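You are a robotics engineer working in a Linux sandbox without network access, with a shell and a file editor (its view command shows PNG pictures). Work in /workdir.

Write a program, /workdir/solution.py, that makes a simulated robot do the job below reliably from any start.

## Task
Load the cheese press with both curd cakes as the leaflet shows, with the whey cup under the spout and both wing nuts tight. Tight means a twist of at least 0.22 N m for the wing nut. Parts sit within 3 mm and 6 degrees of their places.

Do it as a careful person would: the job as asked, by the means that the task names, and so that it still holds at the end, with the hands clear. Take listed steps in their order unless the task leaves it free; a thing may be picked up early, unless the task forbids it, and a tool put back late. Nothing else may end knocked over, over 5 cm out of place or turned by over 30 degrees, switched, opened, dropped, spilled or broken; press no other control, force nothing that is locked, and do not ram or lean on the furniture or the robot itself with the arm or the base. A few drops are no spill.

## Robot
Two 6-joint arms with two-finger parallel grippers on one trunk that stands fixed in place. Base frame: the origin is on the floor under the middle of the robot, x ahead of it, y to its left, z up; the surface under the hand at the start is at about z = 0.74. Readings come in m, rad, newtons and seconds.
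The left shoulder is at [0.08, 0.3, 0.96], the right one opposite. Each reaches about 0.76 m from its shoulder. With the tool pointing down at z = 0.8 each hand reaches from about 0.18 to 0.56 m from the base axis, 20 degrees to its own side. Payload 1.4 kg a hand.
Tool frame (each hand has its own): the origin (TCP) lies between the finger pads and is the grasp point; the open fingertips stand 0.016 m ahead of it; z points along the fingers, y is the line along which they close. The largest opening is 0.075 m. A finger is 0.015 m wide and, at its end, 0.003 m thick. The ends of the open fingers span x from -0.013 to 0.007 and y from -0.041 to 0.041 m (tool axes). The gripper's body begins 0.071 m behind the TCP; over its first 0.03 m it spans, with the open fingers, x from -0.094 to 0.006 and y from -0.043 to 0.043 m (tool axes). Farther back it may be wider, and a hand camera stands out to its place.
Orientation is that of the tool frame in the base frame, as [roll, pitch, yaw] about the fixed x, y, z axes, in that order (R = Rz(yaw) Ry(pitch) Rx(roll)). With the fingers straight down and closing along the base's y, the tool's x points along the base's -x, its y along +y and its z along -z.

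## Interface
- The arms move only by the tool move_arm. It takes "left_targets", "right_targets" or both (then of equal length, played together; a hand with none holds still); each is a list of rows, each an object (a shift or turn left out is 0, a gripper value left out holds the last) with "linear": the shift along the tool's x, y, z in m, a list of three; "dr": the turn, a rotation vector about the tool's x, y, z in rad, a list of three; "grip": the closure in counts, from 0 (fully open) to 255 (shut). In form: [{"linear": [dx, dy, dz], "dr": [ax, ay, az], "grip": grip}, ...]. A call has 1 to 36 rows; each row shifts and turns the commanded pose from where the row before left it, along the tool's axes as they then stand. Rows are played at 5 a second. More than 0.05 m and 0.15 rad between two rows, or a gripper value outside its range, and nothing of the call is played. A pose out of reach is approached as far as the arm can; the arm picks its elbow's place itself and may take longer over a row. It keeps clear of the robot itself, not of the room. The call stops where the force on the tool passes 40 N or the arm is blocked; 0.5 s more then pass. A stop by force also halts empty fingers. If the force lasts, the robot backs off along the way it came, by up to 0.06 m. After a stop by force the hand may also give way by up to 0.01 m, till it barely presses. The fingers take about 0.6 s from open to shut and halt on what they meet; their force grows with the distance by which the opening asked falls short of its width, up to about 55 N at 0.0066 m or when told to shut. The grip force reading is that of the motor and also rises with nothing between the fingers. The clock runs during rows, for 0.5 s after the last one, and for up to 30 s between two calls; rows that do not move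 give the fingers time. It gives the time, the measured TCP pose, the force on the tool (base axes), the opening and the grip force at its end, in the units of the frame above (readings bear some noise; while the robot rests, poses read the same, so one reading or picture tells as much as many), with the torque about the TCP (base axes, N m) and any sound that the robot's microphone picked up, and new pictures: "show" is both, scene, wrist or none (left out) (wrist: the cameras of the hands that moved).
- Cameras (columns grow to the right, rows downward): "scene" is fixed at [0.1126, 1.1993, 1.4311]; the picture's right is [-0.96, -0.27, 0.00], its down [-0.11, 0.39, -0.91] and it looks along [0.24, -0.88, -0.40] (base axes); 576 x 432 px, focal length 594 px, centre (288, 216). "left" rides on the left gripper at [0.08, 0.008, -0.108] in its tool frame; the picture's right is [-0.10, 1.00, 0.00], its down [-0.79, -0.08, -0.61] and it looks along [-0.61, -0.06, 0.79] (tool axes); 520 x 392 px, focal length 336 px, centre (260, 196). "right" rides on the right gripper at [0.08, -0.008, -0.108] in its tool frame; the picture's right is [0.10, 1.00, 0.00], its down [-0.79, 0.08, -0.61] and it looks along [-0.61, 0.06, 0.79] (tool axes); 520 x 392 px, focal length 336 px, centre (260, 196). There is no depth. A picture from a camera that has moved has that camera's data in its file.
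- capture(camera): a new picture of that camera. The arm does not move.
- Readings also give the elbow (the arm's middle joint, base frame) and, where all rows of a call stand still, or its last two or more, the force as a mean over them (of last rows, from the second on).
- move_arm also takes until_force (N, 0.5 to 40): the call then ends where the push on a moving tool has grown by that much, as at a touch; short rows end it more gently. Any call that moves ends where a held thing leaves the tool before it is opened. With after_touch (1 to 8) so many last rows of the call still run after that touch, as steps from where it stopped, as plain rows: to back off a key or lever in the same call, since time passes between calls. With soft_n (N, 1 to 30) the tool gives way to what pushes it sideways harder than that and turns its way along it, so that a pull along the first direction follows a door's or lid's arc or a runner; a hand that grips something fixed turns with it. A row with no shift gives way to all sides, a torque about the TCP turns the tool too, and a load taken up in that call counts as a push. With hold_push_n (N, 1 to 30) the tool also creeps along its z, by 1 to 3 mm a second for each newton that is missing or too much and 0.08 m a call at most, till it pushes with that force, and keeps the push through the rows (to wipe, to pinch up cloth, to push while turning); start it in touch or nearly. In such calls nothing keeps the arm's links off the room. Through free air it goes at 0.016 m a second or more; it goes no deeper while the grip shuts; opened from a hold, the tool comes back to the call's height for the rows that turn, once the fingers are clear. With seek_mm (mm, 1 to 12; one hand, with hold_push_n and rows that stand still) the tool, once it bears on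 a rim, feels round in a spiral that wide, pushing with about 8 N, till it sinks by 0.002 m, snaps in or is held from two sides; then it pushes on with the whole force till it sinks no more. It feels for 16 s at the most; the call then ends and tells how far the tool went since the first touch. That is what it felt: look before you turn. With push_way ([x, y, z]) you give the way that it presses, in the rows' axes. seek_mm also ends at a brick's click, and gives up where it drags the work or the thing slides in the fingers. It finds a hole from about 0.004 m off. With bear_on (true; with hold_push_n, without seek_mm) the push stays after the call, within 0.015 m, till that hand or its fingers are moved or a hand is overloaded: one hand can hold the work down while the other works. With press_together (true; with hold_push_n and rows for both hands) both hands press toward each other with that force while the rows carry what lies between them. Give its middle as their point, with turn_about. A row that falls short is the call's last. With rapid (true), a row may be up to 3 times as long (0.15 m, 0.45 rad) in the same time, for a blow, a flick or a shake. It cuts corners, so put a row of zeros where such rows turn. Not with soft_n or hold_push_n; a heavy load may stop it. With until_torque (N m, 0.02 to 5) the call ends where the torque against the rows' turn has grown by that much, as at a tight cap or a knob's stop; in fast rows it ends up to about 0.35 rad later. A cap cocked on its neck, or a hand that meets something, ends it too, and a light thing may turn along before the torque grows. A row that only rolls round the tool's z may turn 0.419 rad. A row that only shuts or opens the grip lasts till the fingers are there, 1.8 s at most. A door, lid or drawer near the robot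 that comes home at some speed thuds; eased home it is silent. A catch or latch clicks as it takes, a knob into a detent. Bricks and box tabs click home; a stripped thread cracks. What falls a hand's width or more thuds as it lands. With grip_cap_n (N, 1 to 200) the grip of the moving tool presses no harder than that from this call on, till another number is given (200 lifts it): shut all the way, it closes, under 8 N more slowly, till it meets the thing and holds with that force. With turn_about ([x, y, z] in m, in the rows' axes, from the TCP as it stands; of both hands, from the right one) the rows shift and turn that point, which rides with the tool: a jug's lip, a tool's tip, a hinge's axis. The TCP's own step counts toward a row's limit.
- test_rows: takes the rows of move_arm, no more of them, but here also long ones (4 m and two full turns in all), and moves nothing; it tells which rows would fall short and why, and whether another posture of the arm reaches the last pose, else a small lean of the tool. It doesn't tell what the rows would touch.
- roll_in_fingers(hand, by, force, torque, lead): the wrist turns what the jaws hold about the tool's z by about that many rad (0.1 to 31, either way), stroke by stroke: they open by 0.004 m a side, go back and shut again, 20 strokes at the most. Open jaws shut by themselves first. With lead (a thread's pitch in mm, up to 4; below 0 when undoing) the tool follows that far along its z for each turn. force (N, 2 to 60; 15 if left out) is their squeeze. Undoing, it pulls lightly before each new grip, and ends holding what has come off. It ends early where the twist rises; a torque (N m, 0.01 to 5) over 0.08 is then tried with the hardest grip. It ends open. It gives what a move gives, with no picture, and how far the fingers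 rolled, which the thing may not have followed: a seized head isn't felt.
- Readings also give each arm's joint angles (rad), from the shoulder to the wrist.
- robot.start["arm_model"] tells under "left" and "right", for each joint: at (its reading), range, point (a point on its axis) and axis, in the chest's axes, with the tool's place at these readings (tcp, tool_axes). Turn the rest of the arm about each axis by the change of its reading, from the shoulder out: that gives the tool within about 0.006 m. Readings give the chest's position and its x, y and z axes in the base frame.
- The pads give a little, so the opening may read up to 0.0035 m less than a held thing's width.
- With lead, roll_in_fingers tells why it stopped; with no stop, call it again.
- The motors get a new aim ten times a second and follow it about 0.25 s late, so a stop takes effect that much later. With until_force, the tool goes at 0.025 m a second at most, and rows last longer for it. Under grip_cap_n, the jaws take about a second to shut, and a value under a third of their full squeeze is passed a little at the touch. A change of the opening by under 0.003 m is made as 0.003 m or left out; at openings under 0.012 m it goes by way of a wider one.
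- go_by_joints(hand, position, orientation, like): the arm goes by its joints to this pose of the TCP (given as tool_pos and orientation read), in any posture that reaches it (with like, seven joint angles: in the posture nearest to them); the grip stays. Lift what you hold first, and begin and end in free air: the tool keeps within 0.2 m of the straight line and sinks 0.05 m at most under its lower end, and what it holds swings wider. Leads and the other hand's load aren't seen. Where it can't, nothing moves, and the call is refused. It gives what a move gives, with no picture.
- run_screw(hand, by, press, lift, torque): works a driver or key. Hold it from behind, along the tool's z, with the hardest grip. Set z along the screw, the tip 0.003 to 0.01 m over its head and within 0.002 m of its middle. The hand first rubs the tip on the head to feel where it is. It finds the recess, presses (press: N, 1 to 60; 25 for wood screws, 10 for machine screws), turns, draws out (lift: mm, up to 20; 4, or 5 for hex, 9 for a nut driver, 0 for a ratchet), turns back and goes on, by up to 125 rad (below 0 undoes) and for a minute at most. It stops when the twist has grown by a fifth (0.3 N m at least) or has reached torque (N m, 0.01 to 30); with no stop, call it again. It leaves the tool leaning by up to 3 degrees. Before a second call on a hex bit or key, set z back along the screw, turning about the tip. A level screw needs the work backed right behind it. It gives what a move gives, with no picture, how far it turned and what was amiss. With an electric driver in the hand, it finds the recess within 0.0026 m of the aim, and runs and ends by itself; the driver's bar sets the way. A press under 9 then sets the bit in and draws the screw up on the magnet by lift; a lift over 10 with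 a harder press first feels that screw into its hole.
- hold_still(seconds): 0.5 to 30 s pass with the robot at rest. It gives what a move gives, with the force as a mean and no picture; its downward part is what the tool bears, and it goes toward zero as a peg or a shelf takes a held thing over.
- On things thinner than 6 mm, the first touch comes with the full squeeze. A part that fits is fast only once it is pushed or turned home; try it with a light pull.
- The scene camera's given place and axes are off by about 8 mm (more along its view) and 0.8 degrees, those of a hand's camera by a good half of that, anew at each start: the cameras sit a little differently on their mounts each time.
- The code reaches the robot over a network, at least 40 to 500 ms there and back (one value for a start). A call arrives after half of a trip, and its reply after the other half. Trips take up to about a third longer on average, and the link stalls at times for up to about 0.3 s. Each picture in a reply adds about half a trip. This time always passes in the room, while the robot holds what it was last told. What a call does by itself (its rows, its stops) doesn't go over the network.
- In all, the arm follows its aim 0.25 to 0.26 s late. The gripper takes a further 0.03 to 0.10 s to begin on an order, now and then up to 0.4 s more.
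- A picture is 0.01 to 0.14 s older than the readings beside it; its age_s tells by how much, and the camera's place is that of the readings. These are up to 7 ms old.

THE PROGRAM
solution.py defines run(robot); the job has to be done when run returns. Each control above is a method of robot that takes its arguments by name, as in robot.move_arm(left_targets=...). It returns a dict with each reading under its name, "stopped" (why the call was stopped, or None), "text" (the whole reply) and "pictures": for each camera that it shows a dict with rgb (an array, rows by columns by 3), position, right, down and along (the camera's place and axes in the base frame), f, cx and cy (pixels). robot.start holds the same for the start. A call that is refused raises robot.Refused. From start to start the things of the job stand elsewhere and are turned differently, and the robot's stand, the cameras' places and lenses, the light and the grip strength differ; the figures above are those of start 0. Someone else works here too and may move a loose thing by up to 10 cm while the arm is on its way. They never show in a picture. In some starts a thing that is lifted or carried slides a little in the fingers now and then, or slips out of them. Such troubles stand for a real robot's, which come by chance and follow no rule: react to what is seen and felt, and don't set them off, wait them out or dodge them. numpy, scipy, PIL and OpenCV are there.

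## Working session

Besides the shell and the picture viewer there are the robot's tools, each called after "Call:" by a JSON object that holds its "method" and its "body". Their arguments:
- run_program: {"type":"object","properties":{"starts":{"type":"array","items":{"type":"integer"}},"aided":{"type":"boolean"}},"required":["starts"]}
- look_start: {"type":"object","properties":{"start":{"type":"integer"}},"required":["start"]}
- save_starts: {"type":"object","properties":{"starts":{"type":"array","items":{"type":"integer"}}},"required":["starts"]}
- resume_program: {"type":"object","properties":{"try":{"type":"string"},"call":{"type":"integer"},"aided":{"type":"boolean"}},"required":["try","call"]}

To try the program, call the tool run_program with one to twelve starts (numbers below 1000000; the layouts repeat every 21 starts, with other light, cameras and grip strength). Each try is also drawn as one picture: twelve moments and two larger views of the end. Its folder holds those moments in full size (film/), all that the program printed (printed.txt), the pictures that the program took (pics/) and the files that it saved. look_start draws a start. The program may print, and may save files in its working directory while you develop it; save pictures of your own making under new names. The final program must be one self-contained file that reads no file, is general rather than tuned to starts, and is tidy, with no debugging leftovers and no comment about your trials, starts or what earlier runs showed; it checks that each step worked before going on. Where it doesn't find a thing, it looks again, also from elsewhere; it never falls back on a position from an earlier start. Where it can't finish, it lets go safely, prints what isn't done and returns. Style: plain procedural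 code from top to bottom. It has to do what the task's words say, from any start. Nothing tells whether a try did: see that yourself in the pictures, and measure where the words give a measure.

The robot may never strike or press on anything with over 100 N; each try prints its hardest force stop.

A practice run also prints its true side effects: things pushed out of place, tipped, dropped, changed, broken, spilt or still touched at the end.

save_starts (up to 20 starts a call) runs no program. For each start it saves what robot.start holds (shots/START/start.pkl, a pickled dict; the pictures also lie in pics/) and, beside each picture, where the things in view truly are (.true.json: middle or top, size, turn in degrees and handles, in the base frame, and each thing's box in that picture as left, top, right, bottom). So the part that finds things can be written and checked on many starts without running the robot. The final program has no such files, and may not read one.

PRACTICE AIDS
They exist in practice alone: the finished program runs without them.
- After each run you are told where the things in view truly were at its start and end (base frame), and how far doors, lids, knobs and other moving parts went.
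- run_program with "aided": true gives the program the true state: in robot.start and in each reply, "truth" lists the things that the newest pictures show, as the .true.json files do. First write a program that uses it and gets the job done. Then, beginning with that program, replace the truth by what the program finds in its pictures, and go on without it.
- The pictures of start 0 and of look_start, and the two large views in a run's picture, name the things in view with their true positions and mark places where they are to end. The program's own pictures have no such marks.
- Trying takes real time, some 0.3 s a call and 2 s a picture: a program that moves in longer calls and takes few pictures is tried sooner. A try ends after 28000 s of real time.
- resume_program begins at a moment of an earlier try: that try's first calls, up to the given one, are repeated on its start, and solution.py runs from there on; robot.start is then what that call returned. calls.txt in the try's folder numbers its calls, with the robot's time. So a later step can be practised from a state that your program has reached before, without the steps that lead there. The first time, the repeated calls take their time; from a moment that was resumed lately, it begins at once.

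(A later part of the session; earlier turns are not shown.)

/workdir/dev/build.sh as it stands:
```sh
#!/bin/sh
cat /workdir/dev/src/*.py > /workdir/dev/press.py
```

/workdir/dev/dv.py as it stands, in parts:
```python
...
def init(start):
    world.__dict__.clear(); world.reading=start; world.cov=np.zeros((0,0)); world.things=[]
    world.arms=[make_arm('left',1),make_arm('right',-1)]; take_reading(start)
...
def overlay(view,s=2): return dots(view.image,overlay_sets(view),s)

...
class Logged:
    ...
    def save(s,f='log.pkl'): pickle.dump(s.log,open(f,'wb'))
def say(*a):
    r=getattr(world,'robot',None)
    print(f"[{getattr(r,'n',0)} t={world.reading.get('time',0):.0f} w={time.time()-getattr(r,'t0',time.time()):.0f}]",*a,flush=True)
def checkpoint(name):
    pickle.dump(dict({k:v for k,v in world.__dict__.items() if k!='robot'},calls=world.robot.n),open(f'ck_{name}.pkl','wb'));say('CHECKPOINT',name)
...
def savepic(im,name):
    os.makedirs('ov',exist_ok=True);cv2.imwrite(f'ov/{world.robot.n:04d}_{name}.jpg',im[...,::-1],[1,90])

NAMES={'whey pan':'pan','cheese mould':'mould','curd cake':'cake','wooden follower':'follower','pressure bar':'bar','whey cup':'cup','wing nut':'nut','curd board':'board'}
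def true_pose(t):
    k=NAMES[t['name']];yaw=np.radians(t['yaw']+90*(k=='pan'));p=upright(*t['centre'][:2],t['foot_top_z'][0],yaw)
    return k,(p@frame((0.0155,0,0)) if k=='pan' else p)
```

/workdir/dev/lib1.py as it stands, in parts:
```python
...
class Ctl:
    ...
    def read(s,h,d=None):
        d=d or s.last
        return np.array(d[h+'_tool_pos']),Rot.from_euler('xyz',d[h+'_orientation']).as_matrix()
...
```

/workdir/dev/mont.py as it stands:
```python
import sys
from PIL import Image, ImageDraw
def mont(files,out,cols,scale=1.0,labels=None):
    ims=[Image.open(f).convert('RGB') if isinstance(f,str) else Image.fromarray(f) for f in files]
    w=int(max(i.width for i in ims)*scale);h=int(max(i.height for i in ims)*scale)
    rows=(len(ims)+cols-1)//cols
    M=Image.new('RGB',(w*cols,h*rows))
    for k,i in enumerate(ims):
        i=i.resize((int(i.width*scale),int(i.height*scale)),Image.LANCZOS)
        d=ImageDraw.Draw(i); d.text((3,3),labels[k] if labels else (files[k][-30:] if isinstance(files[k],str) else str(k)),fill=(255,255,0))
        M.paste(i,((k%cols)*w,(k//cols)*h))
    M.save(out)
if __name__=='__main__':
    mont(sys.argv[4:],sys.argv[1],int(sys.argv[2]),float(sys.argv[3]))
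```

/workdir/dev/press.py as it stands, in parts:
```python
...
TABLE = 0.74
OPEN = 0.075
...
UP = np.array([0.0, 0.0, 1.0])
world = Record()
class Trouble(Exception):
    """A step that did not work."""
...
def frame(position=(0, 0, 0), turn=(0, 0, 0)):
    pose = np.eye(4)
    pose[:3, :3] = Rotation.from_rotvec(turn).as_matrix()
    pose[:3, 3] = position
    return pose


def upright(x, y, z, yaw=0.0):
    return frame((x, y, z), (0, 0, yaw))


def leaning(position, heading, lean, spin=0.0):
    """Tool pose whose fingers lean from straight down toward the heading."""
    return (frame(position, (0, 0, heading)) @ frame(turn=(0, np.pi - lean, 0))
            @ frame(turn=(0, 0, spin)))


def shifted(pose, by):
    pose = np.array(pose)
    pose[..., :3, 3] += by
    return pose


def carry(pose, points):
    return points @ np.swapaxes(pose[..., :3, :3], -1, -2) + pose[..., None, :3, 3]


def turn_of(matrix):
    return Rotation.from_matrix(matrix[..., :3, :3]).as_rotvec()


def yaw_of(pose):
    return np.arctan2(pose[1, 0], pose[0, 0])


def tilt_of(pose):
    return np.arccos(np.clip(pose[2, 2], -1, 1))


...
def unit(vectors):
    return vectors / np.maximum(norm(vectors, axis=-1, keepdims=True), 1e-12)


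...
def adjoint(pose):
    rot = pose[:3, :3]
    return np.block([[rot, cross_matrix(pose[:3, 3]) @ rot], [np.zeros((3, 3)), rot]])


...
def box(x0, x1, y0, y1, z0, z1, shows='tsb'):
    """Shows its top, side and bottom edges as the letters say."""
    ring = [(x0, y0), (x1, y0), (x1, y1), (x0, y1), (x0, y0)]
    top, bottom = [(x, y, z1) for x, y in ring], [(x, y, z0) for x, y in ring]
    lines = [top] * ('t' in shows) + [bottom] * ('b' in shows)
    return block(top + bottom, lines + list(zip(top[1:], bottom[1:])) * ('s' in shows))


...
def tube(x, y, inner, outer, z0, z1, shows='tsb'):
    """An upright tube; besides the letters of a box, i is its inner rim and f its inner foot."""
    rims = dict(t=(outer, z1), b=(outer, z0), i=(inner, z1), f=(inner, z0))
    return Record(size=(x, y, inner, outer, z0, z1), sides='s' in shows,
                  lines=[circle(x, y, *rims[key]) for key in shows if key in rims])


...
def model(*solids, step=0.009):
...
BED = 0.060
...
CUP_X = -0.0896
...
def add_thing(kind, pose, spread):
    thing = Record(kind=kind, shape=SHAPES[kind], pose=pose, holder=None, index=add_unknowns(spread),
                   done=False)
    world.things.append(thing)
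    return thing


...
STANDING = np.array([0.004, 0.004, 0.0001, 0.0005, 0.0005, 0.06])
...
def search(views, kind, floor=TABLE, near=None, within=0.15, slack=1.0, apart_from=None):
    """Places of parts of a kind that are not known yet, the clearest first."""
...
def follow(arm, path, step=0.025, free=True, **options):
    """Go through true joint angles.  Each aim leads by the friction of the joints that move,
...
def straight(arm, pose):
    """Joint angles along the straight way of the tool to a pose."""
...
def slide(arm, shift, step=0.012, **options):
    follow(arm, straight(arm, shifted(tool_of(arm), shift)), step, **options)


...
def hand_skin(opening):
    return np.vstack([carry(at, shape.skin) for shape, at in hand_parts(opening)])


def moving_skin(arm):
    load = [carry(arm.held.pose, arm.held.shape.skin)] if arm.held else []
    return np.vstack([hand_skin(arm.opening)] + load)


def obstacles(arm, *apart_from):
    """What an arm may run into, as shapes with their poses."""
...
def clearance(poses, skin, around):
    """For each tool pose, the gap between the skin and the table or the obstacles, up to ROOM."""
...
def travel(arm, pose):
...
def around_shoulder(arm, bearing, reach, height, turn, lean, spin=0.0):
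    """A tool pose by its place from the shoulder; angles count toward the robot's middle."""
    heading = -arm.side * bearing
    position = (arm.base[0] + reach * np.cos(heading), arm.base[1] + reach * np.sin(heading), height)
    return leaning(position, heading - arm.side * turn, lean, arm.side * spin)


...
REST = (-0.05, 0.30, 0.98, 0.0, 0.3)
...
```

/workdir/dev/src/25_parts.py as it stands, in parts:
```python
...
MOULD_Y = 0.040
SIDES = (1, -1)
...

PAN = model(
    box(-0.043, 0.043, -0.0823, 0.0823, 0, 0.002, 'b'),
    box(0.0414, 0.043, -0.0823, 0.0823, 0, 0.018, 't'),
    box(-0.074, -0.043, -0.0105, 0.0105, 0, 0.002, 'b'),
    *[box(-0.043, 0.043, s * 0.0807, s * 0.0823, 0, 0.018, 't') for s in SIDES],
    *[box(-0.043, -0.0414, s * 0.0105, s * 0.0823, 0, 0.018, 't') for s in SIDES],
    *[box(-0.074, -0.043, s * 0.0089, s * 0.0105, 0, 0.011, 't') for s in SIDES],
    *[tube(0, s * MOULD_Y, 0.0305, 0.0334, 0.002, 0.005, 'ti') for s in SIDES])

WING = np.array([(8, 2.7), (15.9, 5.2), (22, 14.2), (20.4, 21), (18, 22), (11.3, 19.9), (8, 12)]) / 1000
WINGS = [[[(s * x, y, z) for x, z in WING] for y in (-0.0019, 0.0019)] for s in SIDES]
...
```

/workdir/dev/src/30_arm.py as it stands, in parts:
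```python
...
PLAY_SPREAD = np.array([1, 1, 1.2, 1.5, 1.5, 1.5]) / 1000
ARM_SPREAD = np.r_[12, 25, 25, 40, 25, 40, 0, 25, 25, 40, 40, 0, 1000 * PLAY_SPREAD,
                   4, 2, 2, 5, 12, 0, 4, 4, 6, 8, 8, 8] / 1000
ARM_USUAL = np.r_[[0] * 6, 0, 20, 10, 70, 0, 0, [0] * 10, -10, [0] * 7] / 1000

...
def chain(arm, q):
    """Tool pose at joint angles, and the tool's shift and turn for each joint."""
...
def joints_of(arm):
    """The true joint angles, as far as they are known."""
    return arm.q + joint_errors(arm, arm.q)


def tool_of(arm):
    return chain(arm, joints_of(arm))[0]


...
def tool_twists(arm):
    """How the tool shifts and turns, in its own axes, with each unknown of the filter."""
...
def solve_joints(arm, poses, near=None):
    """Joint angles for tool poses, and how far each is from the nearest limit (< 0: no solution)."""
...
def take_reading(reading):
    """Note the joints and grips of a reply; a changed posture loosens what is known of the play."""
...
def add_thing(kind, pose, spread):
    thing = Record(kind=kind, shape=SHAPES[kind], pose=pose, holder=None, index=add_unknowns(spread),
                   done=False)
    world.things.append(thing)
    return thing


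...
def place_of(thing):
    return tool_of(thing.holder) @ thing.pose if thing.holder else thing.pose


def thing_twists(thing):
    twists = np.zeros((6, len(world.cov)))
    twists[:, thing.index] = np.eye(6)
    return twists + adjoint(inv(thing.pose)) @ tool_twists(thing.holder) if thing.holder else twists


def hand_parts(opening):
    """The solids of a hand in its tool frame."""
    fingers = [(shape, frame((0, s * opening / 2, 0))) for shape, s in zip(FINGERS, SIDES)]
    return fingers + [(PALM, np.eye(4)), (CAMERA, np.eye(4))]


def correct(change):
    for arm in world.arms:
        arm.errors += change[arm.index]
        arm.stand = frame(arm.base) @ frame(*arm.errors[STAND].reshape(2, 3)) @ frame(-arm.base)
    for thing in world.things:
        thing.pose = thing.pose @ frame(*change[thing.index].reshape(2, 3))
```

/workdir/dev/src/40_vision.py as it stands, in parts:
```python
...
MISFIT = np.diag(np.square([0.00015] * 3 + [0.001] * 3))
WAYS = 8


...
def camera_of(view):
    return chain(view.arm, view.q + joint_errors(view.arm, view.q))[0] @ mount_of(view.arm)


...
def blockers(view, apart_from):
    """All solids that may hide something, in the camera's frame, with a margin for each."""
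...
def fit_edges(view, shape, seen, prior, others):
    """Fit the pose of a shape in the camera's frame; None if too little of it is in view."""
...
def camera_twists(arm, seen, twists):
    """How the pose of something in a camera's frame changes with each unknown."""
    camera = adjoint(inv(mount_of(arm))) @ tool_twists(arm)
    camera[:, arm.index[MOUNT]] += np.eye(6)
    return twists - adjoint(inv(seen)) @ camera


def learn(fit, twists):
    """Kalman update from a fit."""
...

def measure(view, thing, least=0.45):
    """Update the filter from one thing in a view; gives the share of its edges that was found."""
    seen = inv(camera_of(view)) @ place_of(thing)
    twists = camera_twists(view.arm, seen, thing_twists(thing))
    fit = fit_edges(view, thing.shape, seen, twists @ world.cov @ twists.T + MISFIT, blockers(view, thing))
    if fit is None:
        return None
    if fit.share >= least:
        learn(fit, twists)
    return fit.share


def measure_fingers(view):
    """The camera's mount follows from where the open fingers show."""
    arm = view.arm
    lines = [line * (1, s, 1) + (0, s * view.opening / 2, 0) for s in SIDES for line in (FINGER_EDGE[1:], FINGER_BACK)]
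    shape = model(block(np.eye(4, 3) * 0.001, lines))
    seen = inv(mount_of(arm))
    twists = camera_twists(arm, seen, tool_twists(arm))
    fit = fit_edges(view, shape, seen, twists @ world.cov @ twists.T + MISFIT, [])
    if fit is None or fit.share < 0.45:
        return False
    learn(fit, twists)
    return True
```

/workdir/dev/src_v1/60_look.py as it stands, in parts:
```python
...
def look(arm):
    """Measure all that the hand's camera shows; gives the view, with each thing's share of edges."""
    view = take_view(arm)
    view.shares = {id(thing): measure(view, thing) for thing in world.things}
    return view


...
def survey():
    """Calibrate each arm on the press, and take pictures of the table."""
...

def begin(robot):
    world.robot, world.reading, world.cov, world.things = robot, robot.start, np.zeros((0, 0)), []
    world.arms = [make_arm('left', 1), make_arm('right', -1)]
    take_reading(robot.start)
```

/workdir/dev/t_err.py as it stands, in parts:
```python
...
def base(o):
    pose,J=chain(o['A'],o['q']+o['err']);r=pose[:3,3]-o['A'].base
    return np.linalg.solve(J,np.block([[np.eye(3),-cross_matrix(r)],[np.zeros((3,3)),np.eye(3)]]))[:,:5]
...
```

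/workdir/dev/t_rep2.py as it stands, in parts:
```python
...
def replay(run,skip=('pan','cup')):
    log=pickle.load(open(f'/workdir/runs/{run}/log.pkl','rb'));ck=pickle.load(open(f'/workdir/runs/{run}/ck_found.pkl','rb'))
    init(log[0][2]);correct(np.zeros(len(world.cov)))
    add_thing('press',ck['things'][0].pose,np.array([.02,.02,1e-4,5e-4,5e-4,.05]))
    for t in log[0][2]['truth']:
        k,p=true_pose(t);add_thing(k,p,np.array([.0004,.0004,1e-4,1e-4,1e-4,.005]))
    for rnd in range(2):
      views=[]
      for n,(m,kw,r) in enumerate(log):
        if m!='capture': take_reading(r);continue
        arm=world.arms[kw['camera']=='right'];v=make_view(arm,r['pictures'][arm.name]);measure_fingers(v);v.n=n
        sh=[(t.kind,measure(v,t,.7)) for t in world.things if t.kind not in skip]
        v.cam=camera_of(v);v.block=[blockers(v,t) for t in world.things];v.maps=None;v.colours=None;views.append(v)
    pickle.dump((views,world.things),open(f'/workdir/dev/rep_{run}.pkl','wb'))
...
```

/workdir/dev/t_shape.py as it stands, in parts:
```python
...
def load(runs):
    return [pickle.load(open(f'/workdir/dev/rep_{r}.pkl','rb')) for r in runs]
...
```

View /workdir/dev/m.png

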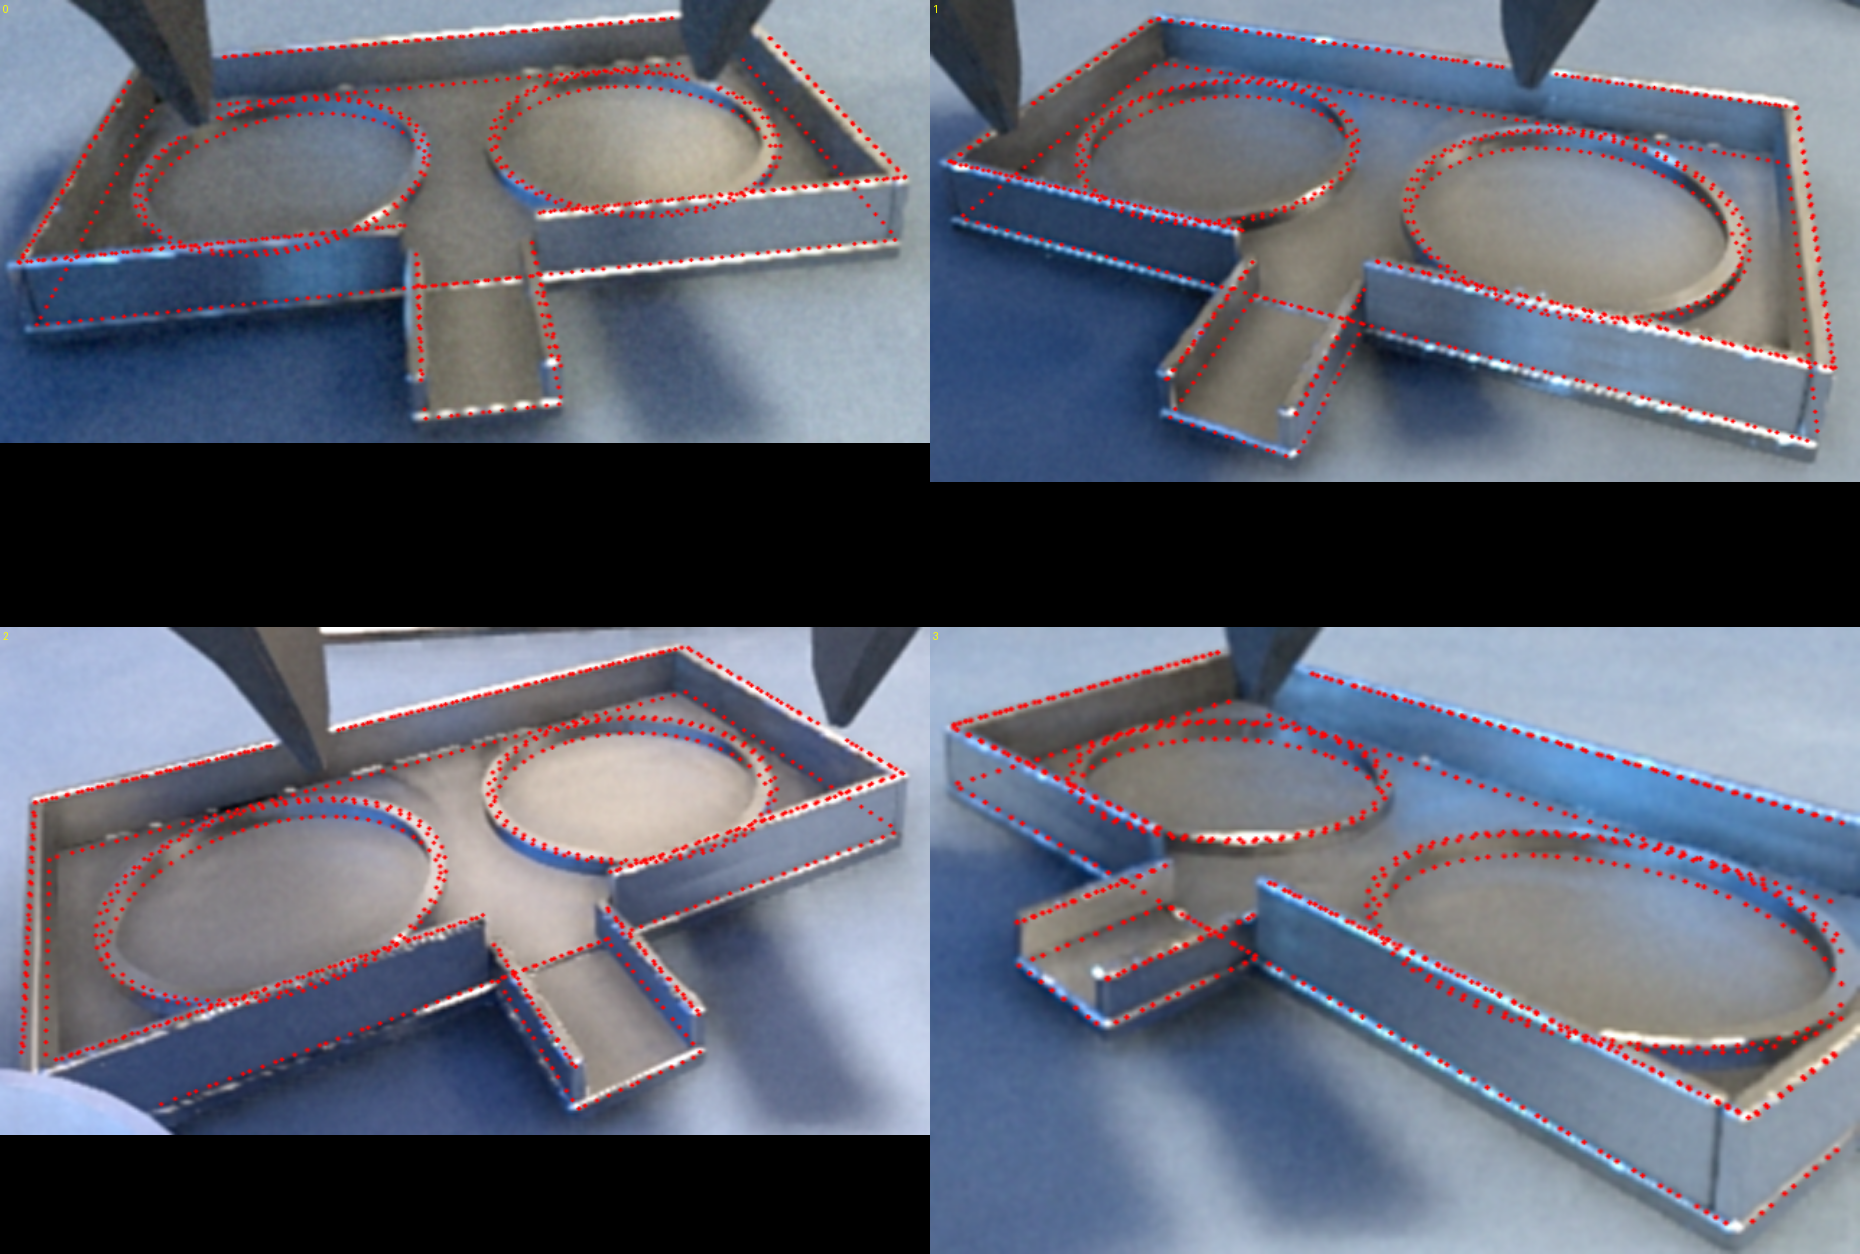

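```bash
cd /workdir; python3 - <<'E'
p='dev/src/25_parts.py';s=open(p).read()
a=s.index("PAN = model(");b=s.index("WING = ")
s=s[:a]+'''PAN = model(
    box(-0.0435, 0.0435, -0.083, 0.083, 0, 0.004, 't'),
    box(0.0405, 0.0435, -0.083, 0.083, 0.004, 0.018, 't'),
    box(-0.0755, -0.0435, -0.0113, 0.0113, 0.002, 0.004, 't'),
    *[box(-0.0435, 0.0435, s * 0.080, s * 0.083, 0.004, 0.018, 't') for s in SIDES],
    *[box(-0.0435, -0.0405, s * 0.012, s * 0.083, 0.004, 0.018, 't') for s in SIDES],
    *[box(-0.0755, -0.0435, s * 0.0095, s * 0.0113, 0.004, 0.012, 't') for s in SIDES],
    *[tube(0, s * MOULD_Y, 0.031, 0.034, 0.004, 0.008, 'tif') for s in SIDES])

'''+s[b:]
open(p,'w').write(s)
p='dev/src/30_arm.py';s=open(p).read()
s=s.replace("0, 25, 25, 40, 40, 0, 1000 * PLAY_SPREAD,\n                   4, 2, 2, 5, 12, 0,","0, 15, 15, 25, 30, 0, 1000 * PLAY_SPREAD,\n                   4, 2.5, 2, 4, 9, 0,").replace("np.r_[12, 25, 25, 40, 25, 40,","np.r_[10, 15, 15, 40, 25, 45,")
s=s.replace("0, 20, 10, 70, 0, 0, [0] * 10, -10,","0, 19, 5, 88, 0, 0, [0] * 10, -15,")
open(p,'w').write(s)
E
sh dev/build.sh
cat > dev/t_feas.py <<'E'
import sys,pickle; sys.path.insert(0,'/workdir/dev')
from dv import *
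init(pickle.load(open('/workdir/shots/0/start.pkl','rb')));R=world.arms[1];L=world.arms[0]
d=np.radians
def table(arm,pos,heads,leans,spin=0):
    print(arm.name,pos,'spin',spin);print('lean\\head',' '.join(f'{h:4d}' for h in heads))
    for l in leans:
        q,room=solve_joints(arm,[leaning(pos,d(h),d(l),d(spin)) for h in heads]);print(f'{l:8d} ',' '.join('   .' if r<-.5 else f'{r*100:4.0f}' for r in room))
H=list(range(-60,140,10))
table(R,(.537,-.06,.965),H,range(20,95,10))
table(R,(.537,-.1,.96),H,range(10,65,5))
table(R,(.59,-.1,.96),H,range(20,65,5))
table(R,(.537,.1,.96),H,range(20,65,5))
E
python3 dev/t_feas.py
```

```text
right (0.537, -0.06, 0.965) spin 0
lean\head  -60  -50  -40  -30  -20  -10    0   10   20   30   40   50   60   70   80   90  100  110  120  130
      20     .    .    .    .    .    .    .    .    .    .    .    .    .    .    .    .    .    .    .    .
      30     .    .    .    .    .   14   28   36   39   40   37   31   19   -5    .    .    .    .    .    .
      40     .    .    .   16   43   60   70   77   81   81   79   73   64   50   28    .    .    .    .    .
      50     .    .    2   49   73   89  100  107  110  111  108  103   93   79   59   25    .    .    .    .
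      60     .    .   32   53   65   80   97  115  120  119  122  103   86   70   57   48    .    .    .    .
      70     .    .   28   38   53   70   90  104  100  100  102   97   77   58   43   31    .    .    .    .
      80     .    .   11   25   43   63   82   76   74   73   75   80   70   49   31   15    .    .    .    .
      90     .    .   -0   18   38   46   42   39   38   38   39   41   45   45   25    6    .    .    .    .
right (0.537, -0.1, 0.96) spin 0
lean\head  -60  -50  -40  -30  -20  -10    0   10   20   30   40   50   60   70   80   90  100  110  120  130
      10     .    .    .    .    .    .    .    .    .    .    .    .    .    .    .    .    .    .    .    .
      15     .    .    .    .    .    .    .    .    .    .    .    .    .    .    .    .    .    .    .    .
      20     .    .    .    .    .    .    .    .    .    .    .    .    .    .    .    .    .    .    .    .
      25     .    .    .    .    4   20   28   33   35   34   31   25   14  -10    .    .    .    .    .    .
      30     .    .    .   15   31   43   50   55   57   57   54   47   38   25    0    .    .    .    .    .
      35     .    .    6   30   47   59   68   73   75   75   71   64   54   40   21    .    .    .    .    .
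      40     .    .   19   43   61   75   84   90   92   91   87   80   69   54   33    3    .    .    .    .
      45     .    .   29   55   75   90  100  106  108  108  104   96   84   67   44   14    .    .    .    .
      50     .    .   39   68   83   96  111  119  121  121  117  104   90   78   56   22    .    .    .    .
      55     .    1   48   65   77   91  107  123  121  121  117  100   84   71   61   30    .    .    .    .
      60     .    6   48   57   70   86  104  112  110  111  114   96   79   64   52   37    .    .    .    .
right (0.59, -0.1, 0.96) spin 0
lean\head  -60  -50  -40  -30  -20  -10    0   10   20   30   40   50   60   70   80   90  100  110  120  130
      20     .    .    .    .    .    .    .    .    .    .    .    .    .    .    .    .    .    .    .    .
      25     .    .    .    .    .    .    .    .    .    .    .    .    .    .    .    .    .    .    .    .
      30     .    .    .    .    .    .    .    .    .    .    .    .    .    .    .    .    .    .    .    .
      35     .    .    .    .    .    5   22   30   33   31   24    8    .    .    .    .    .    .    .    .
      40     .    .    .    .   18   38   50   56   58   56   51   40   22    .    .    .    .    .    .    .
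      45     .    .    .   12   43   59   69   75   77   76   70   61   45   18    .    .    .    .    .    .
      50     .    .    .   36   61   76   86   91   93   92   87   77   63   40    .    .    .    .    .    .
      55     .    .    7   53   75   90  100  105  107  105  101   92   78   56   17    .    .    .    .    .
      60     .    .   29   61   75   91  108  117  119  118  111   93   77   63   36    .    .    .    .    .
right (0.537, 0.1, 0.96) spin 0
lean\head  -60  -50  -40  -30  -20  -10    0   10   20   30   40   50   60   70   80   90  100  110  120  130
      20     .    .    .    .    .    .    .    .    .    .    .    .    .    .    .    .    .    .    .    .
      25     .    .    .    .    .    .    .    .    .    .    .    .    .    .    .    .    .    .    .    .
      30     .    .    .    .    .    .    .    .    .    .    .    .    .    .    .    .    .    .    .    .
      35     .    .    .    .    .    .    .    .    .    .    .    .    .    .    .    .    .    .    .    .
      40     .    .    .    .    .    .    .    .    .    .    .    .    .    .    .    .    .    .    .    .
      45     .    .    .    .    .    .    .    .   -3   15   19   15   -3    .    .    .    .    .    .    .
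      50     .    .    .    .    .    .    .   18   37   46   49   46   37   18    .    .    .    .    .    .
      55     .    .    .    .    .    .   19   45   59   66   69   66   59   45   18    .    .    .    .    .
      60     .    .    .    .    .   -7   43   64   76   82   84   82   76   64   43   -8    .    .    .    .
```

```bash
cd /workdir; cat > dev/src/70_plan.py <<'E'
# ---------------------------------------------------------------- choosing grips

PAD = np.array([0.003, 0, 0.014])
ANY = np.radians(np.arange(-180, 180, 10))
LEANS = np.radians(np.arange(10, 66, 5))
BACK = 0.045


def hold(point, width, force, headings=ANY, spare=0.020):
    """A way to hold a part: where the pads go, and from which sides of it the fingers may come."""
    return Record(point=np.array(point, float), width=width, force=force, headings=np.array(headings),
                  opening=min(width + spare, OPEN))


HOLDS = dict(
    cup=[hold((0, 0, 0.024), 0.0488, 12)],
    pan=[hold((-0.056, 0, 0.0058), 0.0226, 200, [0])],
    mould=[hold((0, 0, 0.048), 0.0592, 10)],
    cake=[hold((0, 0, 0.035), 0.051, 3.5)],
    follower=[hold((0, 0, 0.034), 0.022, 25)],
    bar=[hold((s * -0.055, 0, 0.0058), 0.032, 200, [np.pi * (s < 0)]) for s in SIDES],
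    nut=[hold((0, 0, 0.0052), 0.018, 30, np.radians([-10, 0, 10, 170, 180, 190]), 0.024),
         hold((0, 0, 0.009), 0.044, 20, np.radians([-90, 90]))])


def grip_pose(way, heading, lean):
    """The tool in the frame of the part that it holds."""
    return leaning(way.point, heading, lean) @ frame(-PAD)


def backed(pose, by):
    return pose @ frame((0, 0, -by))


def grip_costs(arm, thing, place, way, grips, rise, opening):
    """How awkward each grip is where the thing stands at a place, comes from above or goes up."""
    poses = place @ grips
    stops = np.stack([poses, backed(poses, BACK / 2), backed(poses, BACK), shifted(poses, rise * UP)], 1)
    room = np.full(len(poses), -1.0)
    ahead = np.einsum('ni,ni->n', poses[:, :2, 2], unit(poses[:, :2, 3] - arm.base[:2])) > -0.15
    if ahead.any():
        room[ahead] = solve_joints(arm, stops[ahead])[1].reshape(-1, 4).min(1)
    costs = np.full(len(poses), np.inf)
    fit = room > 0
    if fit.any():
        skin, around = hand_skin(opening), obstacles(arm, thing)
        tips = skin[:, 2] > -0.012
        stops = stops[fit].reshape(-1, 4, 4)
        body = clearance(stops, skin[~tips], around).reshape(-1, 4).min(1)
        body = np.minimum(body, 0.005 + clearance(poses[fit], skin[skin[:, 2] < -0.06], [(thing.shape, place)]))
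        ends = clearance(stops, skin[tips], around).reshape(-1, 4).min(1)
        cost = 0.15 / (room[fit] + 0.1) + (0.007 / np.maximum(body, 1e-4)) ** 2 + 0.003 / np.maximum(ends, 1e-4)
        costs[fit] = np.where((body > 0.003) & (ends > 0.001), cost, np.inf)
    return costs


def plan_move(arm, thing, start, goal, rise, ways=None, turns=None):
    """The best grip to carry a thing from one place to another, and how it is turned there."""
    plans = []
    for way in ways or HOLDS[thing.kind]:
        grips = np.array([grip_pose(way, heading, lean) for lean in LEANS for heading in way.headings])
        taking = grip_costs(arm, thing, start, way, grips, 0.025, way.opening).reshape(len(LEANS), -1)
        taking += 0.4 * (LEANS[:, None] - 0.55) ** 2
        if turns is None and len(way.headings) == len(ANY):
            putting = grip_costs(arm, thing, goal, way, grips, rise, way.width + 0.010).reshape(taking.shape)
            options = [(k, taking[k].argmin(), putting[k].min(), ANY[putting[k].argmin()] - ANY[taking[k].argmin()])
                       for k in range(len(LEANS))]
        else:
            options = []
            for turn in (0,) if turns is None else turns:
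                putting = grip_costs(arm, thing, goal @ upright(0, 0, 0, turn), way, grips, rise, way.width + 0.010)
                k, side = np.unravel_index((taking + putting.reshape(taking.shape)).argmin(), taking.shape)
                options.append((k, side, putting.reshape(taking.shape)[k, side], turn))
        plans += [Record(arm=arm, way=way, grip=grip_pose(way, way.headings[side], LEANS[k]), turn=turn,
                         cost=taking[k, side] + cost) for k, side, cost, turn in options]
    return min(plans, key=lambda plan: plan.cost)


E
sh dev/build.sh
cat > dev/t_plan.py <<'E'
import sys,pickle,glob; sys.path.insert(0,'/workdir/dev')
from dv import *
def layout(n):
    st=pickle.load(open(f'/workdir/shots/{n}/start.pkl','rb'));init(st)
    for a in world.arms: a.errors[:]=0;a.q=solve_joints(a,around_shoulder(a,*REST))[0][0]
    tr={}
    for f in glob.glob(f'/workdir/shots/{n}/pics/*.true.json'):
        d=json.load(open(f))
        for t in (d if isinstance(d,list) else d.get('things',d)):
            if t['name'] in NAMES: tr[t['name'],tuple(t['centre'])]=t
    add_thing('press',upright(.59 if n==14 else .537,.05*(n in(2,4,10,18)),TABLE),STANDING)
    for t in tr.values(): add_thing(*true_pose(t),STANDING)
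def desc(p,start,goal):
    if not np.isfinite(p.cost): return 'NONE'
    a=start@p.grip;b=goal@upright(0,0,0,p.turn)@p.grip
    return '%s%.1f l%d h%d>%d'%(p.arm.name[0],p.cost,round(np.degrees(np.arccos(-a[2,2]))),*[round(np.degrees(np.arctan2(x[1,2],x[0,2]))) for x in(a,b)])
if __name__=='__main__':
  for n in map(int,sys.argv[1:]):
    layout(n);pr=world.things[0].pose;out=[];t0=time.time()
    of=lambda k:[t for t in world.things if t.kind==k]
    for kind,places,rise,arm in (('cup',[(CUP_X,0,.0085)],.02,0),('pan',[(0,0,.06)],.02,0),('mould',[(0,-.04,.064),(0,.04,.064)],.03,0),('cake',[(0,.04,.108),(0,-.04,.108)],.04,1),('follower',[(0,.04,.111),(0,-.04,.111)],.035,1)):
        left=of(kind)
        for pl in places:
            goal=pr@frame(pl)
            if not left: out.append(kind+'?');continue
            ps=[(plan_move(world.arms[arm],t,t.pose,goal,rise),t) for t in left];p,t=min(ps,key=lambda x:x[0].cost)
            out.append(kind[:3]+' '+desc(p,t.pose,goal));left=[x for x in left if x is not t];t.pose=shifted(goal,(0,0,-.042*(kind=='cake')))
    print(n,' | '.join(out),round(time.time()-t0),flush=True)
E
export OMP_NUM_THREADS=1; python3 dev/t_plan.py 0 1 2 3 4 5 6 7 8 9 10 > /tmp/a.txt 2>&1 & python3 dev/t_plan.py 11 12 13 14 15 16 17 18 19 20 > /tmp/b.txt 2>&1; wait; cat /tmp/a.txt /tmp/b.txt
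```

```text
0 cup l0.8 l45 h-14>0 | pan l2.7 l15 h20>0 | mou l0.7 l45 h42>-50 | mou l1.3 l55 h-62>0 | cak r1.2 l45 h79>40 | cak r1.3 l45 h69>-10 | fol r0.8 l40 h40>40 | fol r0.8 l40 h67>0 13
1 cup l0.8 l40 h-23>0 | pan l2.7 l20 h-29>0 | mou l0.7 l45 h60>-50 | mou l1.1 l55 h-53>0 | cak r1.2 l45 h64>40 | cak r1.2 l45 h74>-10 | fol r0.8 l45 h-12>40 | fol r0.8 l40 h47>0 13
2 cup l0.8 l35 h-29>0 | pan l2.5 l10 h4>0 | mou l0.6 l45 h-46>-50 | mou l1.1 l20 h-72>-70 | cak r1.2 l45 h59>40 | cak r1.2 l50 h-21>-10 | fol r0.9 l45 h15>40 | fol r1.4 l55 h65>20 12
3 cup l0.8 l40 h-10>0 | pan l2.7 l15 h-1>0 | mou l0.7 l45 h29>-50 | mou l1.2 l55 h-74>0 | cak r1.2 l45 h66>40 | cak r1.2 l45 h76>-10 | fol r0.8 l45 h-18>40 | fol r0.8 l40 h51>0 13
4 cup l0.8 l35 h-39>0 | pan l2.8 l25 h-33>0 | mou l0.7 l45 h-41>-50 | mou l1.1 l55 h-65>0 | cak r1.2 l45 h78>40 | cak r1.3 l50 h68>-10 | fol r0.9 l45 h58>40 | fol r0.8 l45 h-32>10 13
5 cup l0.8 l40 h-24>0 | pan l2.7 l15 h11>0 | mou l0.7 l45 h37>-50 | mou l1.3 l50 h-78>0 | cak r1.2 l45 h80>40 | cak r1.3 l45 h70>-10 | fol r0.8 l45 h-1>40 | fol r0.8 l40 h-23>0 13
6 cup l0.8 l40 h-28>0 | pan l2.6 l15 h-5>0 | mou l0.7 l45 h-65>-50 | mou l1.2 l55 h-67>0 | cak r1.2 l45 h75>40 | cak r1.2 l45 h-55>-10 | fol r0.8 l45 h40>40 | fol r0.8 l45 h10>0 12
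7 cup l0.9 l35 h-43>0 | pan l2.8 l25 h-30>0 | mou l0.7 l45 h61>-50 | mou l1.1 l55 h-57>0 | cak r1.2 l45 h-42>40 | cak r1.2 l45 h-52>-10 | fol r0.8 l45 h-11>40 | fol r0.8 l40 h46>0 14
8 cup l0.8 l40 h-26>0 | pan l2.6 l15 h-1>0 | mou l0.7 l45 h34>-50 | mou l1.5 l50 h-65>0 | cak r1.2 l45 h-56>40 | cak r1.3 l45 h74>-10 | fol r0.8 l40 h22>40 | fol r0.8 l40 h52>0 11
9 cup l0.8 l40 h-33>0 | pan l3.2 l30 h24>0 | mou l0.7 l45 h35>-50 | mou l1.1 l55 h-49>0 | cak r1.2 l45 h83>40 | cak r1.2 l45 h73>-10 | fol r0.8 l45 h-21>40 | fol r0.8 l40 h-30>0 12
10 cup l0.8 l40 h-18>0 | pan l2.5 l10 h-2>0 | mou l0.7 l45 h43>-50 | mou l1.1 l55 h70>0 | cak r1.2 l45 h82>40 | cak r1.3 l50 h-48>-10 | fol r0.9 l50 h0>40 | fol r0.9 l50 h28>10 12
11 cup l0.8 l40 h-38>0 | pan l2.6 l15 h-8>0 | mou l0.7 l45 h-57>-50 | mou l1.2 l55 h-71>0 | cak r1.2 l45 h88>40 | cak r1.2 l45 h68>-10 | fol r0.8 l45 h-34>40 | fol r1.0 l50 h66>10 13
12 cup l0.8 l40 h-6>0 | pan l2.7 l15 h17>0 | mou l0.7 l45 h-64>-50 | mou l1.1 l55 h-54>0 | cak r1.2 l45 h72>40 | cak r1.2 l45 h92>-10 | fol r0.8 l45 h36>40 | fol r0.9 l45 h76>0 14
13 cup l0.8 l40 h51>0 | pan l2.8 l25 h-13>0 | mou l0.7 l45 h-52>-50 | mou l1.2 l55 h-67>0 | cak r1.2 l45 h77>40 | cak r1.3 l45 h67>-10 | fol r0.8 l45 h-13>40 | fol r0.8 l40 h37>0 13
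14 cup l0.8 l40 h-31>0 | pan NONE | mou l0.7 l50 h-37>-40 | mou l1.1 l55 h-58>0 | cak r1.3 l50 h50>30 | cak r1.3 l50 h-40>-10 | fol r0.9 l50 h-7>30 | fol r0.9 l45 h-34>10 11
15 cup l0.8 l40 h-6>0 | pan l2.7 l15 h10>0 | mou l0.7 l45 h42>-50 | mou l1.1 l55 h-46>0 | cak r1.2 l45 h86>40 | cak r1.3 l45 h76>-10 | fol r0.8 l45 h44>40 | fol r0.8 l40 h67>0 14
16 cup l0.8 l40 h-12>0 | pan l2.7 l15 h7>0 | mou l0.7 l45 h-44>-50 | mou l1.1 l55 h-68>0 | cak r1.2 l45 h47>40 | cak r1.2 l45 h57>-10 | fol r0.8 l45 h-1>40 | fol r0.8 l40 h31>0 13
17 cup l0.9 l35 h-60>0 | pan l2.6 l15 h-13>0 | mou l0.8 l45 h-76>-50 | mou l1.1 l55 h-59>0 | cak r1.2 l45 h70>40 | cak r1.2 l45 h90>-10 | fol r0.8 l45 h21>40 | fol r0.8 l40 h42>0 13
18 cup l0.8 l35 h-2>0 | pan l2.5 l10 h-6>0 | mou l0.7 l45 h-43>-50 | mou l1.2 l20 h50>-70 | cak r1.2 l45 h88>40 | cak r1.3 l50 h68>-10 | fol r0.9 l45 h33>40 | fol r0.8 l45 h-23>10 12
19 cup l0.8 l40 h-31>0 | pan l2.7 l20 h31>0 | mou l0.7 l45 h-70>-50 | mou l1.3 l55 h-63>0 | cak r1.2 l45 h76>40 | cak r1.3 l45 h56>-10 | fol r0.8 l45 h43>40 | fol r0.8 l45 h3>0 11
20 cup l0.8 l40 h57>0 | pan l2.7 l15 h8>0 | mou l0.8 l50 h-71>-40 | mou l1.1 l55 h-58>0 | cak r1.2 l45 h55>40 | cak r1.2 l45 h-45>-10 | fol r0.8 l45 h-31>40 | fol r0.8 l40 h55>0 13
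```

```bash
cd /workdir; python3 - <<'E'
p='dev/src/30_arm.py';s=open(p).read()
s=s.replace('''def hand_parts(opening):''','''def loosen(thing, spread, axes=np.eye(4)):
    """Allow for a thing having moved by about so much, along and about the axes of a frame in it."""
    moves = adjoint(axes) * spread
    world.cov[np.ix_(thing.index, thing.index)] += moves @ moves.T


def hand_over(thing, holder):
    """From now on the thing rides with this arm, or stands free."""
    twists, place = thing_twists(thing), place_of(thing)
    if thing.holder:
        thing.holder.held = None
    thing.holder, thing.pose = holder, place
    if holder:
        holder.held, thing.pose = thing, inv(tool_of(holder)) @ place
        twists -= adjoint(inv(thing.pose)) @ tool_twists(holder)
    change = np.eye(len(world.cov))
    change[thing.index] = twists
    world.cov = change @ world.cov @ change.T


def hand_parts(opening):''')
s=s.replace("done=False)","done=False, share=None)")
open(p,'w').write(s)

p='dev/src/40_vision.py';s=open(p).read()
a=s.index("def measure(view");b=s.index("def measure_fingers")
s=s[:a]+'''def measure(view, thing, least=0.55):
    """Update the filter from one thing in a view; gives the share of its edges that was found.
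    A thing that fits badly where it should be is tried again as if it had shifted."""
    seen = inv(camera_of(view)) @ place_of(thing)
    twists = camera_twists(view.arm, seen, thing_twists(thing))
    prior, others = twists @ world.cov @ twists.T + MISFIT, blockers(view, thing)
    fit = fit_edges(view, thing.shape, seen, prior, others)
    if fit is None:
        return None
    if (fit.share < 0.72 or fit.surprise > 3.5) and fit.count > 40 and thing.kind != 'press':
        spread, axes = (SLIPPED, inv(thing.pose)) if thing.holder else (NUDGED, np.eye(4))
        moves = adjoint(axes) * spread
        again = fit_edges(view, thing.shape, seen, prior + moves @ moves.T, others)
        if again and again.share > max(least + 0.1, fit.share + 0.1 * (fit.surprise < 3.5) - 0.03):
            loosen(thing, spread, axes)
            fit = again
    if fit.share < least or fit.surprise > 5:
        return 0.0 if fit.count > 40 else None
    learn(fit, twists)
    return fit.share


'''+s[b:]
s=s.replace("WAYS = 8\n","SLIPPED = np.array([0.004, 0.0005, 0.004, 0.03, 0.1, 0.03])\nNUDGED = np.array([0.005, 0.005, 0, 0, 0, 0.08])\nWAYS = 8\n")
open(p,'w').write(s)

p='dev/src/60_look.py';s=open(p).read()
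s=s.replace('''    view.shares = {id(thing): measure(view, thing) for thing in world.things}
''','''    for thing in world.things:
        thing.share = measure(view, thing)
''').replace("; gives the view, with each thing's share of edges.",", and note how clearly each thing is seen.")
s=s.replace('''    take_reading(robot.start)
''','''    correct(np.zeros(len(world.cov)))
    take_reading(robot.start)
''')
s=s.replace('''def begin(robot):''','''PARTS = dict(board=1, cake=2, mould=2, follower=2, bar=1, pan=1, cup=1, nut=2)


def all_of(kind):
    return [thing for thing in world.things if thing.kind == kind]


def find_parts(views):
    for kind, count in PARTS.items():
        for share, pose, score in sorted(search(views, kind, TABLE + 0.012 * (kind == 'cake')), key=lambda f: -f[0] * f[2]):
            if len(all_of(kind)) < count and pose[0, 3] < 0.72 and all(
                    norm(t.pose[:2, 3] - pose[:2, 3]) > 0.03 for t in all_of(kind)):
                add_thing(kind, pose, STANDING)


def begin(robot):''')
open(p,'w').write(s)
E
cat > dev/src/80_handle.py <<'E'
# ---------------------------------------------------------------- taking and putting

LEVEL = (1, 1, 0.5, 0.025, 0.025, 0.002)
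SQUARE = (1, 1, 0.5, 0.04, 0.04, 0.06)
GRIPPED = np.array([0.0004, 0.001, 0.0004, 0.008, 0.02, 0.008])
RELEASED = np.array([0.0008, 0.0008, 0.0015, 0.02, 0.02, 0.01])


def reachable(arm, poses):
    """The first of some poses that the arm reaches with room to spare."""
    poses = np.array(poses)
    fine = (solve_joints(arm, poses)[1] > 0) & (clearance(poses, moving_skin(arm), obstacles(arm)) > 0.015)
    return poses[fine.argmax()] if fine.any() else poses[-1]


def sight(arm, thing):
    look(arm)
    if not thing.share:
        raise Trouble(f'the {thing.kind} is not where it was')


def shut_on(arm, thing, way):
    set_grip(arm, 0, way.force)
    if abs(arm.opening - way.width + 0.001) > 0.004:
        raise Trouble(f'the fingers missed the {thing.kind}')
    hand_over(thing, arm)
    thing.pose = shifted(thing.pose, (0, -carry(thing.pose, way.point[None])[0, 1], 0))
    loosen(thing, GRIPPED, inv(thing.pose))


def take(thing, plan):
    arm, way = plan.arm, plan.way
    set_grip(arm, way.opening)
    grip = thing.pose @ plan.grip
    travel(arm, reachable(arm, [shifted(backed(grip, back), up * UP) for back in (0.10, 0.07, BACK) for up in (0.04, 0.02, 0)]))
    sight(arm, thing)
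    travel(arm, backed(thing.pose @ plan.grip, BACK))
    sight(arm, thing)
    follow(arm, straight(arm, shifted(thing.pose @ plan.grip, 0.004 * UP)), 0.012)
    sight(arm, thing)
    settle(arm, thing.pose @ plan.grip @ frame(PAD), frame(PAD), 0.001, (1, 1, 1, 0.04, 0.04, 0.04), 5)
    shut_on(arm, thing, way)
    slide(arm, 0.025 * UP)
    sight(arm, thing)


def sinking(arm, thing):
    """How the thing moves for each metre that it sinks when the shoulder alone lowers the arm."""
    pose, rates = chain(arm, joints_of(arm))
    rate = rates[:3, 1] + np.cross(rates[3:, 1], place_of(thing)[:3, 3] - pose[:3, 3])
    return rate / -rate[2], np.eye(6)[1] / -rate[2]


def line_up(arm, thing, mouth, gap, within, weights):
    """Hold a thing just over the mouth of its seat."""
    for _ in range(5):
        sight(arm, thing)
        goal = shifted(mouth(), -gap * sinking(arm, thing)[0])
        if settle(arm, goal, thing.pose, within, weights, 0) and norm((place_of(thing) - goal)[:2, 3]) < 1.3 * within:
            return
        settle(arm, goal, thing.pose, 0.8 * within, weights, 4)


def let_go(arm, thing, way):
    set_grip(arm, way.width + 0.010)
    hand_over(thing, None)
    loosen(thing, RELEASED)


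def put(thing, plan, seat):
    """Lower a held thing into its seat, let go and draw back."""
    arm = plan.arm

    def at(height):
        base = seat.base.pose if seat.base else np.eye(4)
        point = carry(base @ seat.pose, height * UP[None])[0]
        return upright(*point, yaw_of(base @ seat.pose) + plan.turn)

    travel(arm, shifted(at(seat.mouth), 0.015 * UP) @ inv(thing.pose))
    for attempt in range(4):
        line_up(arm, thing, lambda: at(seat.mouth), 0.0025, seat.within, SQUARE if thing.kind == 'pan' else LEVEL)
        entered = joints_of(arm) + sinking(arm, thing)[1] * ((place_of(thing) - at(seat.mouth))[2, 3] + 0.002)
        depths = np.linspace(seat.mouth - 0.002, seat.until, int((seat.mouth - seat.until) / 0.012) + 2)[1:]
        path = solve_joints(arm, [at(depth) @ inv(thing.pose) for depth in depths], entered)[0]
        follow(arm, [entered, *path], 0.004, free=False)
        look(arm)
        if (place_of(thing) - at(max(seat.until, 0)))[2, 3] < min(0.5 * (seat.mouth - max(seat.until, 0)), 0.006):
            break
        slide(arm, (at(seat.mouth + 0.004) - place_of(thing))[2, 3] * UP, free=False)
    else:
        raise Trouble(f'the {thing.kind} does not go into its seat')
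    let_go(arm, thing, plan.way)
    thing.pose = shifted(thing.pose, (at(0) - thing.pose)[2, 3] * UP)
    follow(arm, straight(arm, backed(tool_of(arm), BACK)), 0.012)
    look(arm)


E
cat > dev/src/90_job.py <<'E'
# ---------------------------------------------------------------- the job

def seat_in(base, place, mouth, until, within):
    """A seat by its pose on a base, the height of its mouth, and how far down the hand goes."""
    return Record(base=base, pose=frame(place), mouth=mouth, until=until, within=within)


def load(kind, seat, arm):
    goal = seat.base.pose @ seat.pose
    plans = [(plan_move(arm, thing, thing.pose, shifted(goal, max(seat.until, 0) * UP), seat.mouth - max(seat.until, 0) + 0.015), thing)
             for thing in all_of(kind) if not thing.done]
    plan, thing = min(plans, key=lambda pair: pair[0].cost)
    if not np.isfinite(plan.cost):
        raise Trouble(f'no way to hold the {kind}')
    take(thing, plan)
    put(thing, plan, seat)
    thing.done = True
    return thing


E
sh dev/build.sh
cat >> dev/dv.py <<'E'
def nearest_truth(thing):
    c=[true_pose(t)+(t,) for t in getattr(world,'truth',[]) if NAMES.get(t['name'])==thing.kind]
    return min(c,key=lambda x:norm(x[1][:3,3]-place_of(thing)[:3,3]))[2] if c else None
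def tell(thing):
    t=nearest_truth(thing);p=place_of(thing);c=carry(p,((thing.shape.low+thing.shape.high)/2)[None])[0]
    return f"{thing.kind} est {(c*1e3).round(1)} yaw {np.degrees(yaw_of(p)):.1f} tilt {np.degrees(tilt_of(p)):.1f}"+(f" | true {np.array(t['centre'])*1e3} yaw {t['yaw']} tilt {t['tilt']}" if t else '')
def trace(pics=True):
    l0,s0,g0,lo0=P.look,P.settle,P.set_grip,P.loosen
    def look(arm):
        v=l0(arm);say(' look',arm.name[0],' '.join(f'{t.kind[:3]}{t.share:.2f}' for t in world.things if t.share is not None),*[tell(a.held) for a in world.arms if a.held])
        if pics: savepic(overlay(v),arm.name[0])
        return v
    def settle(arm,goal,point,*a,**k):
        n=world.robot.n;r=s0(arm,goal,point,*a,**k);now=tool_of(arm)@point
        say(' settle',r,world.robot.n-n,'calls',((now-goal)[:3,3]*1e3).round(1),(turn_of(now@inv(goal))*1e3).round());return r
    def set_grip(arm,*a,**k):
        g0(arm,*a,**k);say(' grip',a,'->',arm.opening,world.reading[arm.name+'_grasp_force'])
    def loosen(thing,spread,*a):
        if spread is P.SLIPPED or spread is P.NUDGED: say(' LOOSEN',thing.kind)
        lo0(thing,spread,*a)
    P.look,P.settle,P.set_grip,P.loosen=look,settle,set_grip,loosen
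E
cat > solution.py <<'E'
import sys; sys.path.insert(0,'/workdir/dev')
from dv import *
def run(robot):
    try:
        begin(Logged(robot));trace()
        find_parts(survey());checkpoint('found')
        for t in world.things: say(tell(t))
        press=world.things[0];L,R=world.arms
        def done(t,name): say('DONE',tell(t));checkpoint(name);return t
        done(load('cup',seat_in(press,(CUP_X,0,.0085),.006,-.004,.0006),L),'cup')
        pan=done(load('pan',seat_in(press,(0,0,BED),.008,-.004,.0007),L),'pan')
        ms=[done(load('mould',seat_in(pan,(0,s*MOULD_Y,.004),.004,-.004,.0006),L),f'mould{s}') for s in(-1,1)]
        travel(L,around_shoulder(L,*REST))
        for m,s in zip(ms[::-1],(1,-1)): done(load('cake',seat_in(m,(0,0,.002),.068,.042,.001),R),f'cake{s}')
        for m,s in zip(ms[::-1],(1,-1)): done(load('follower',seat_in(m,(0,0,.047),.023,.003,.0008),R),f'follower{s}')
        travel(R,around_shoulder(R,*REST))
        checkpoint('stack')
    finally:
        world.robot.save()
E
```

```text
(no output)
```

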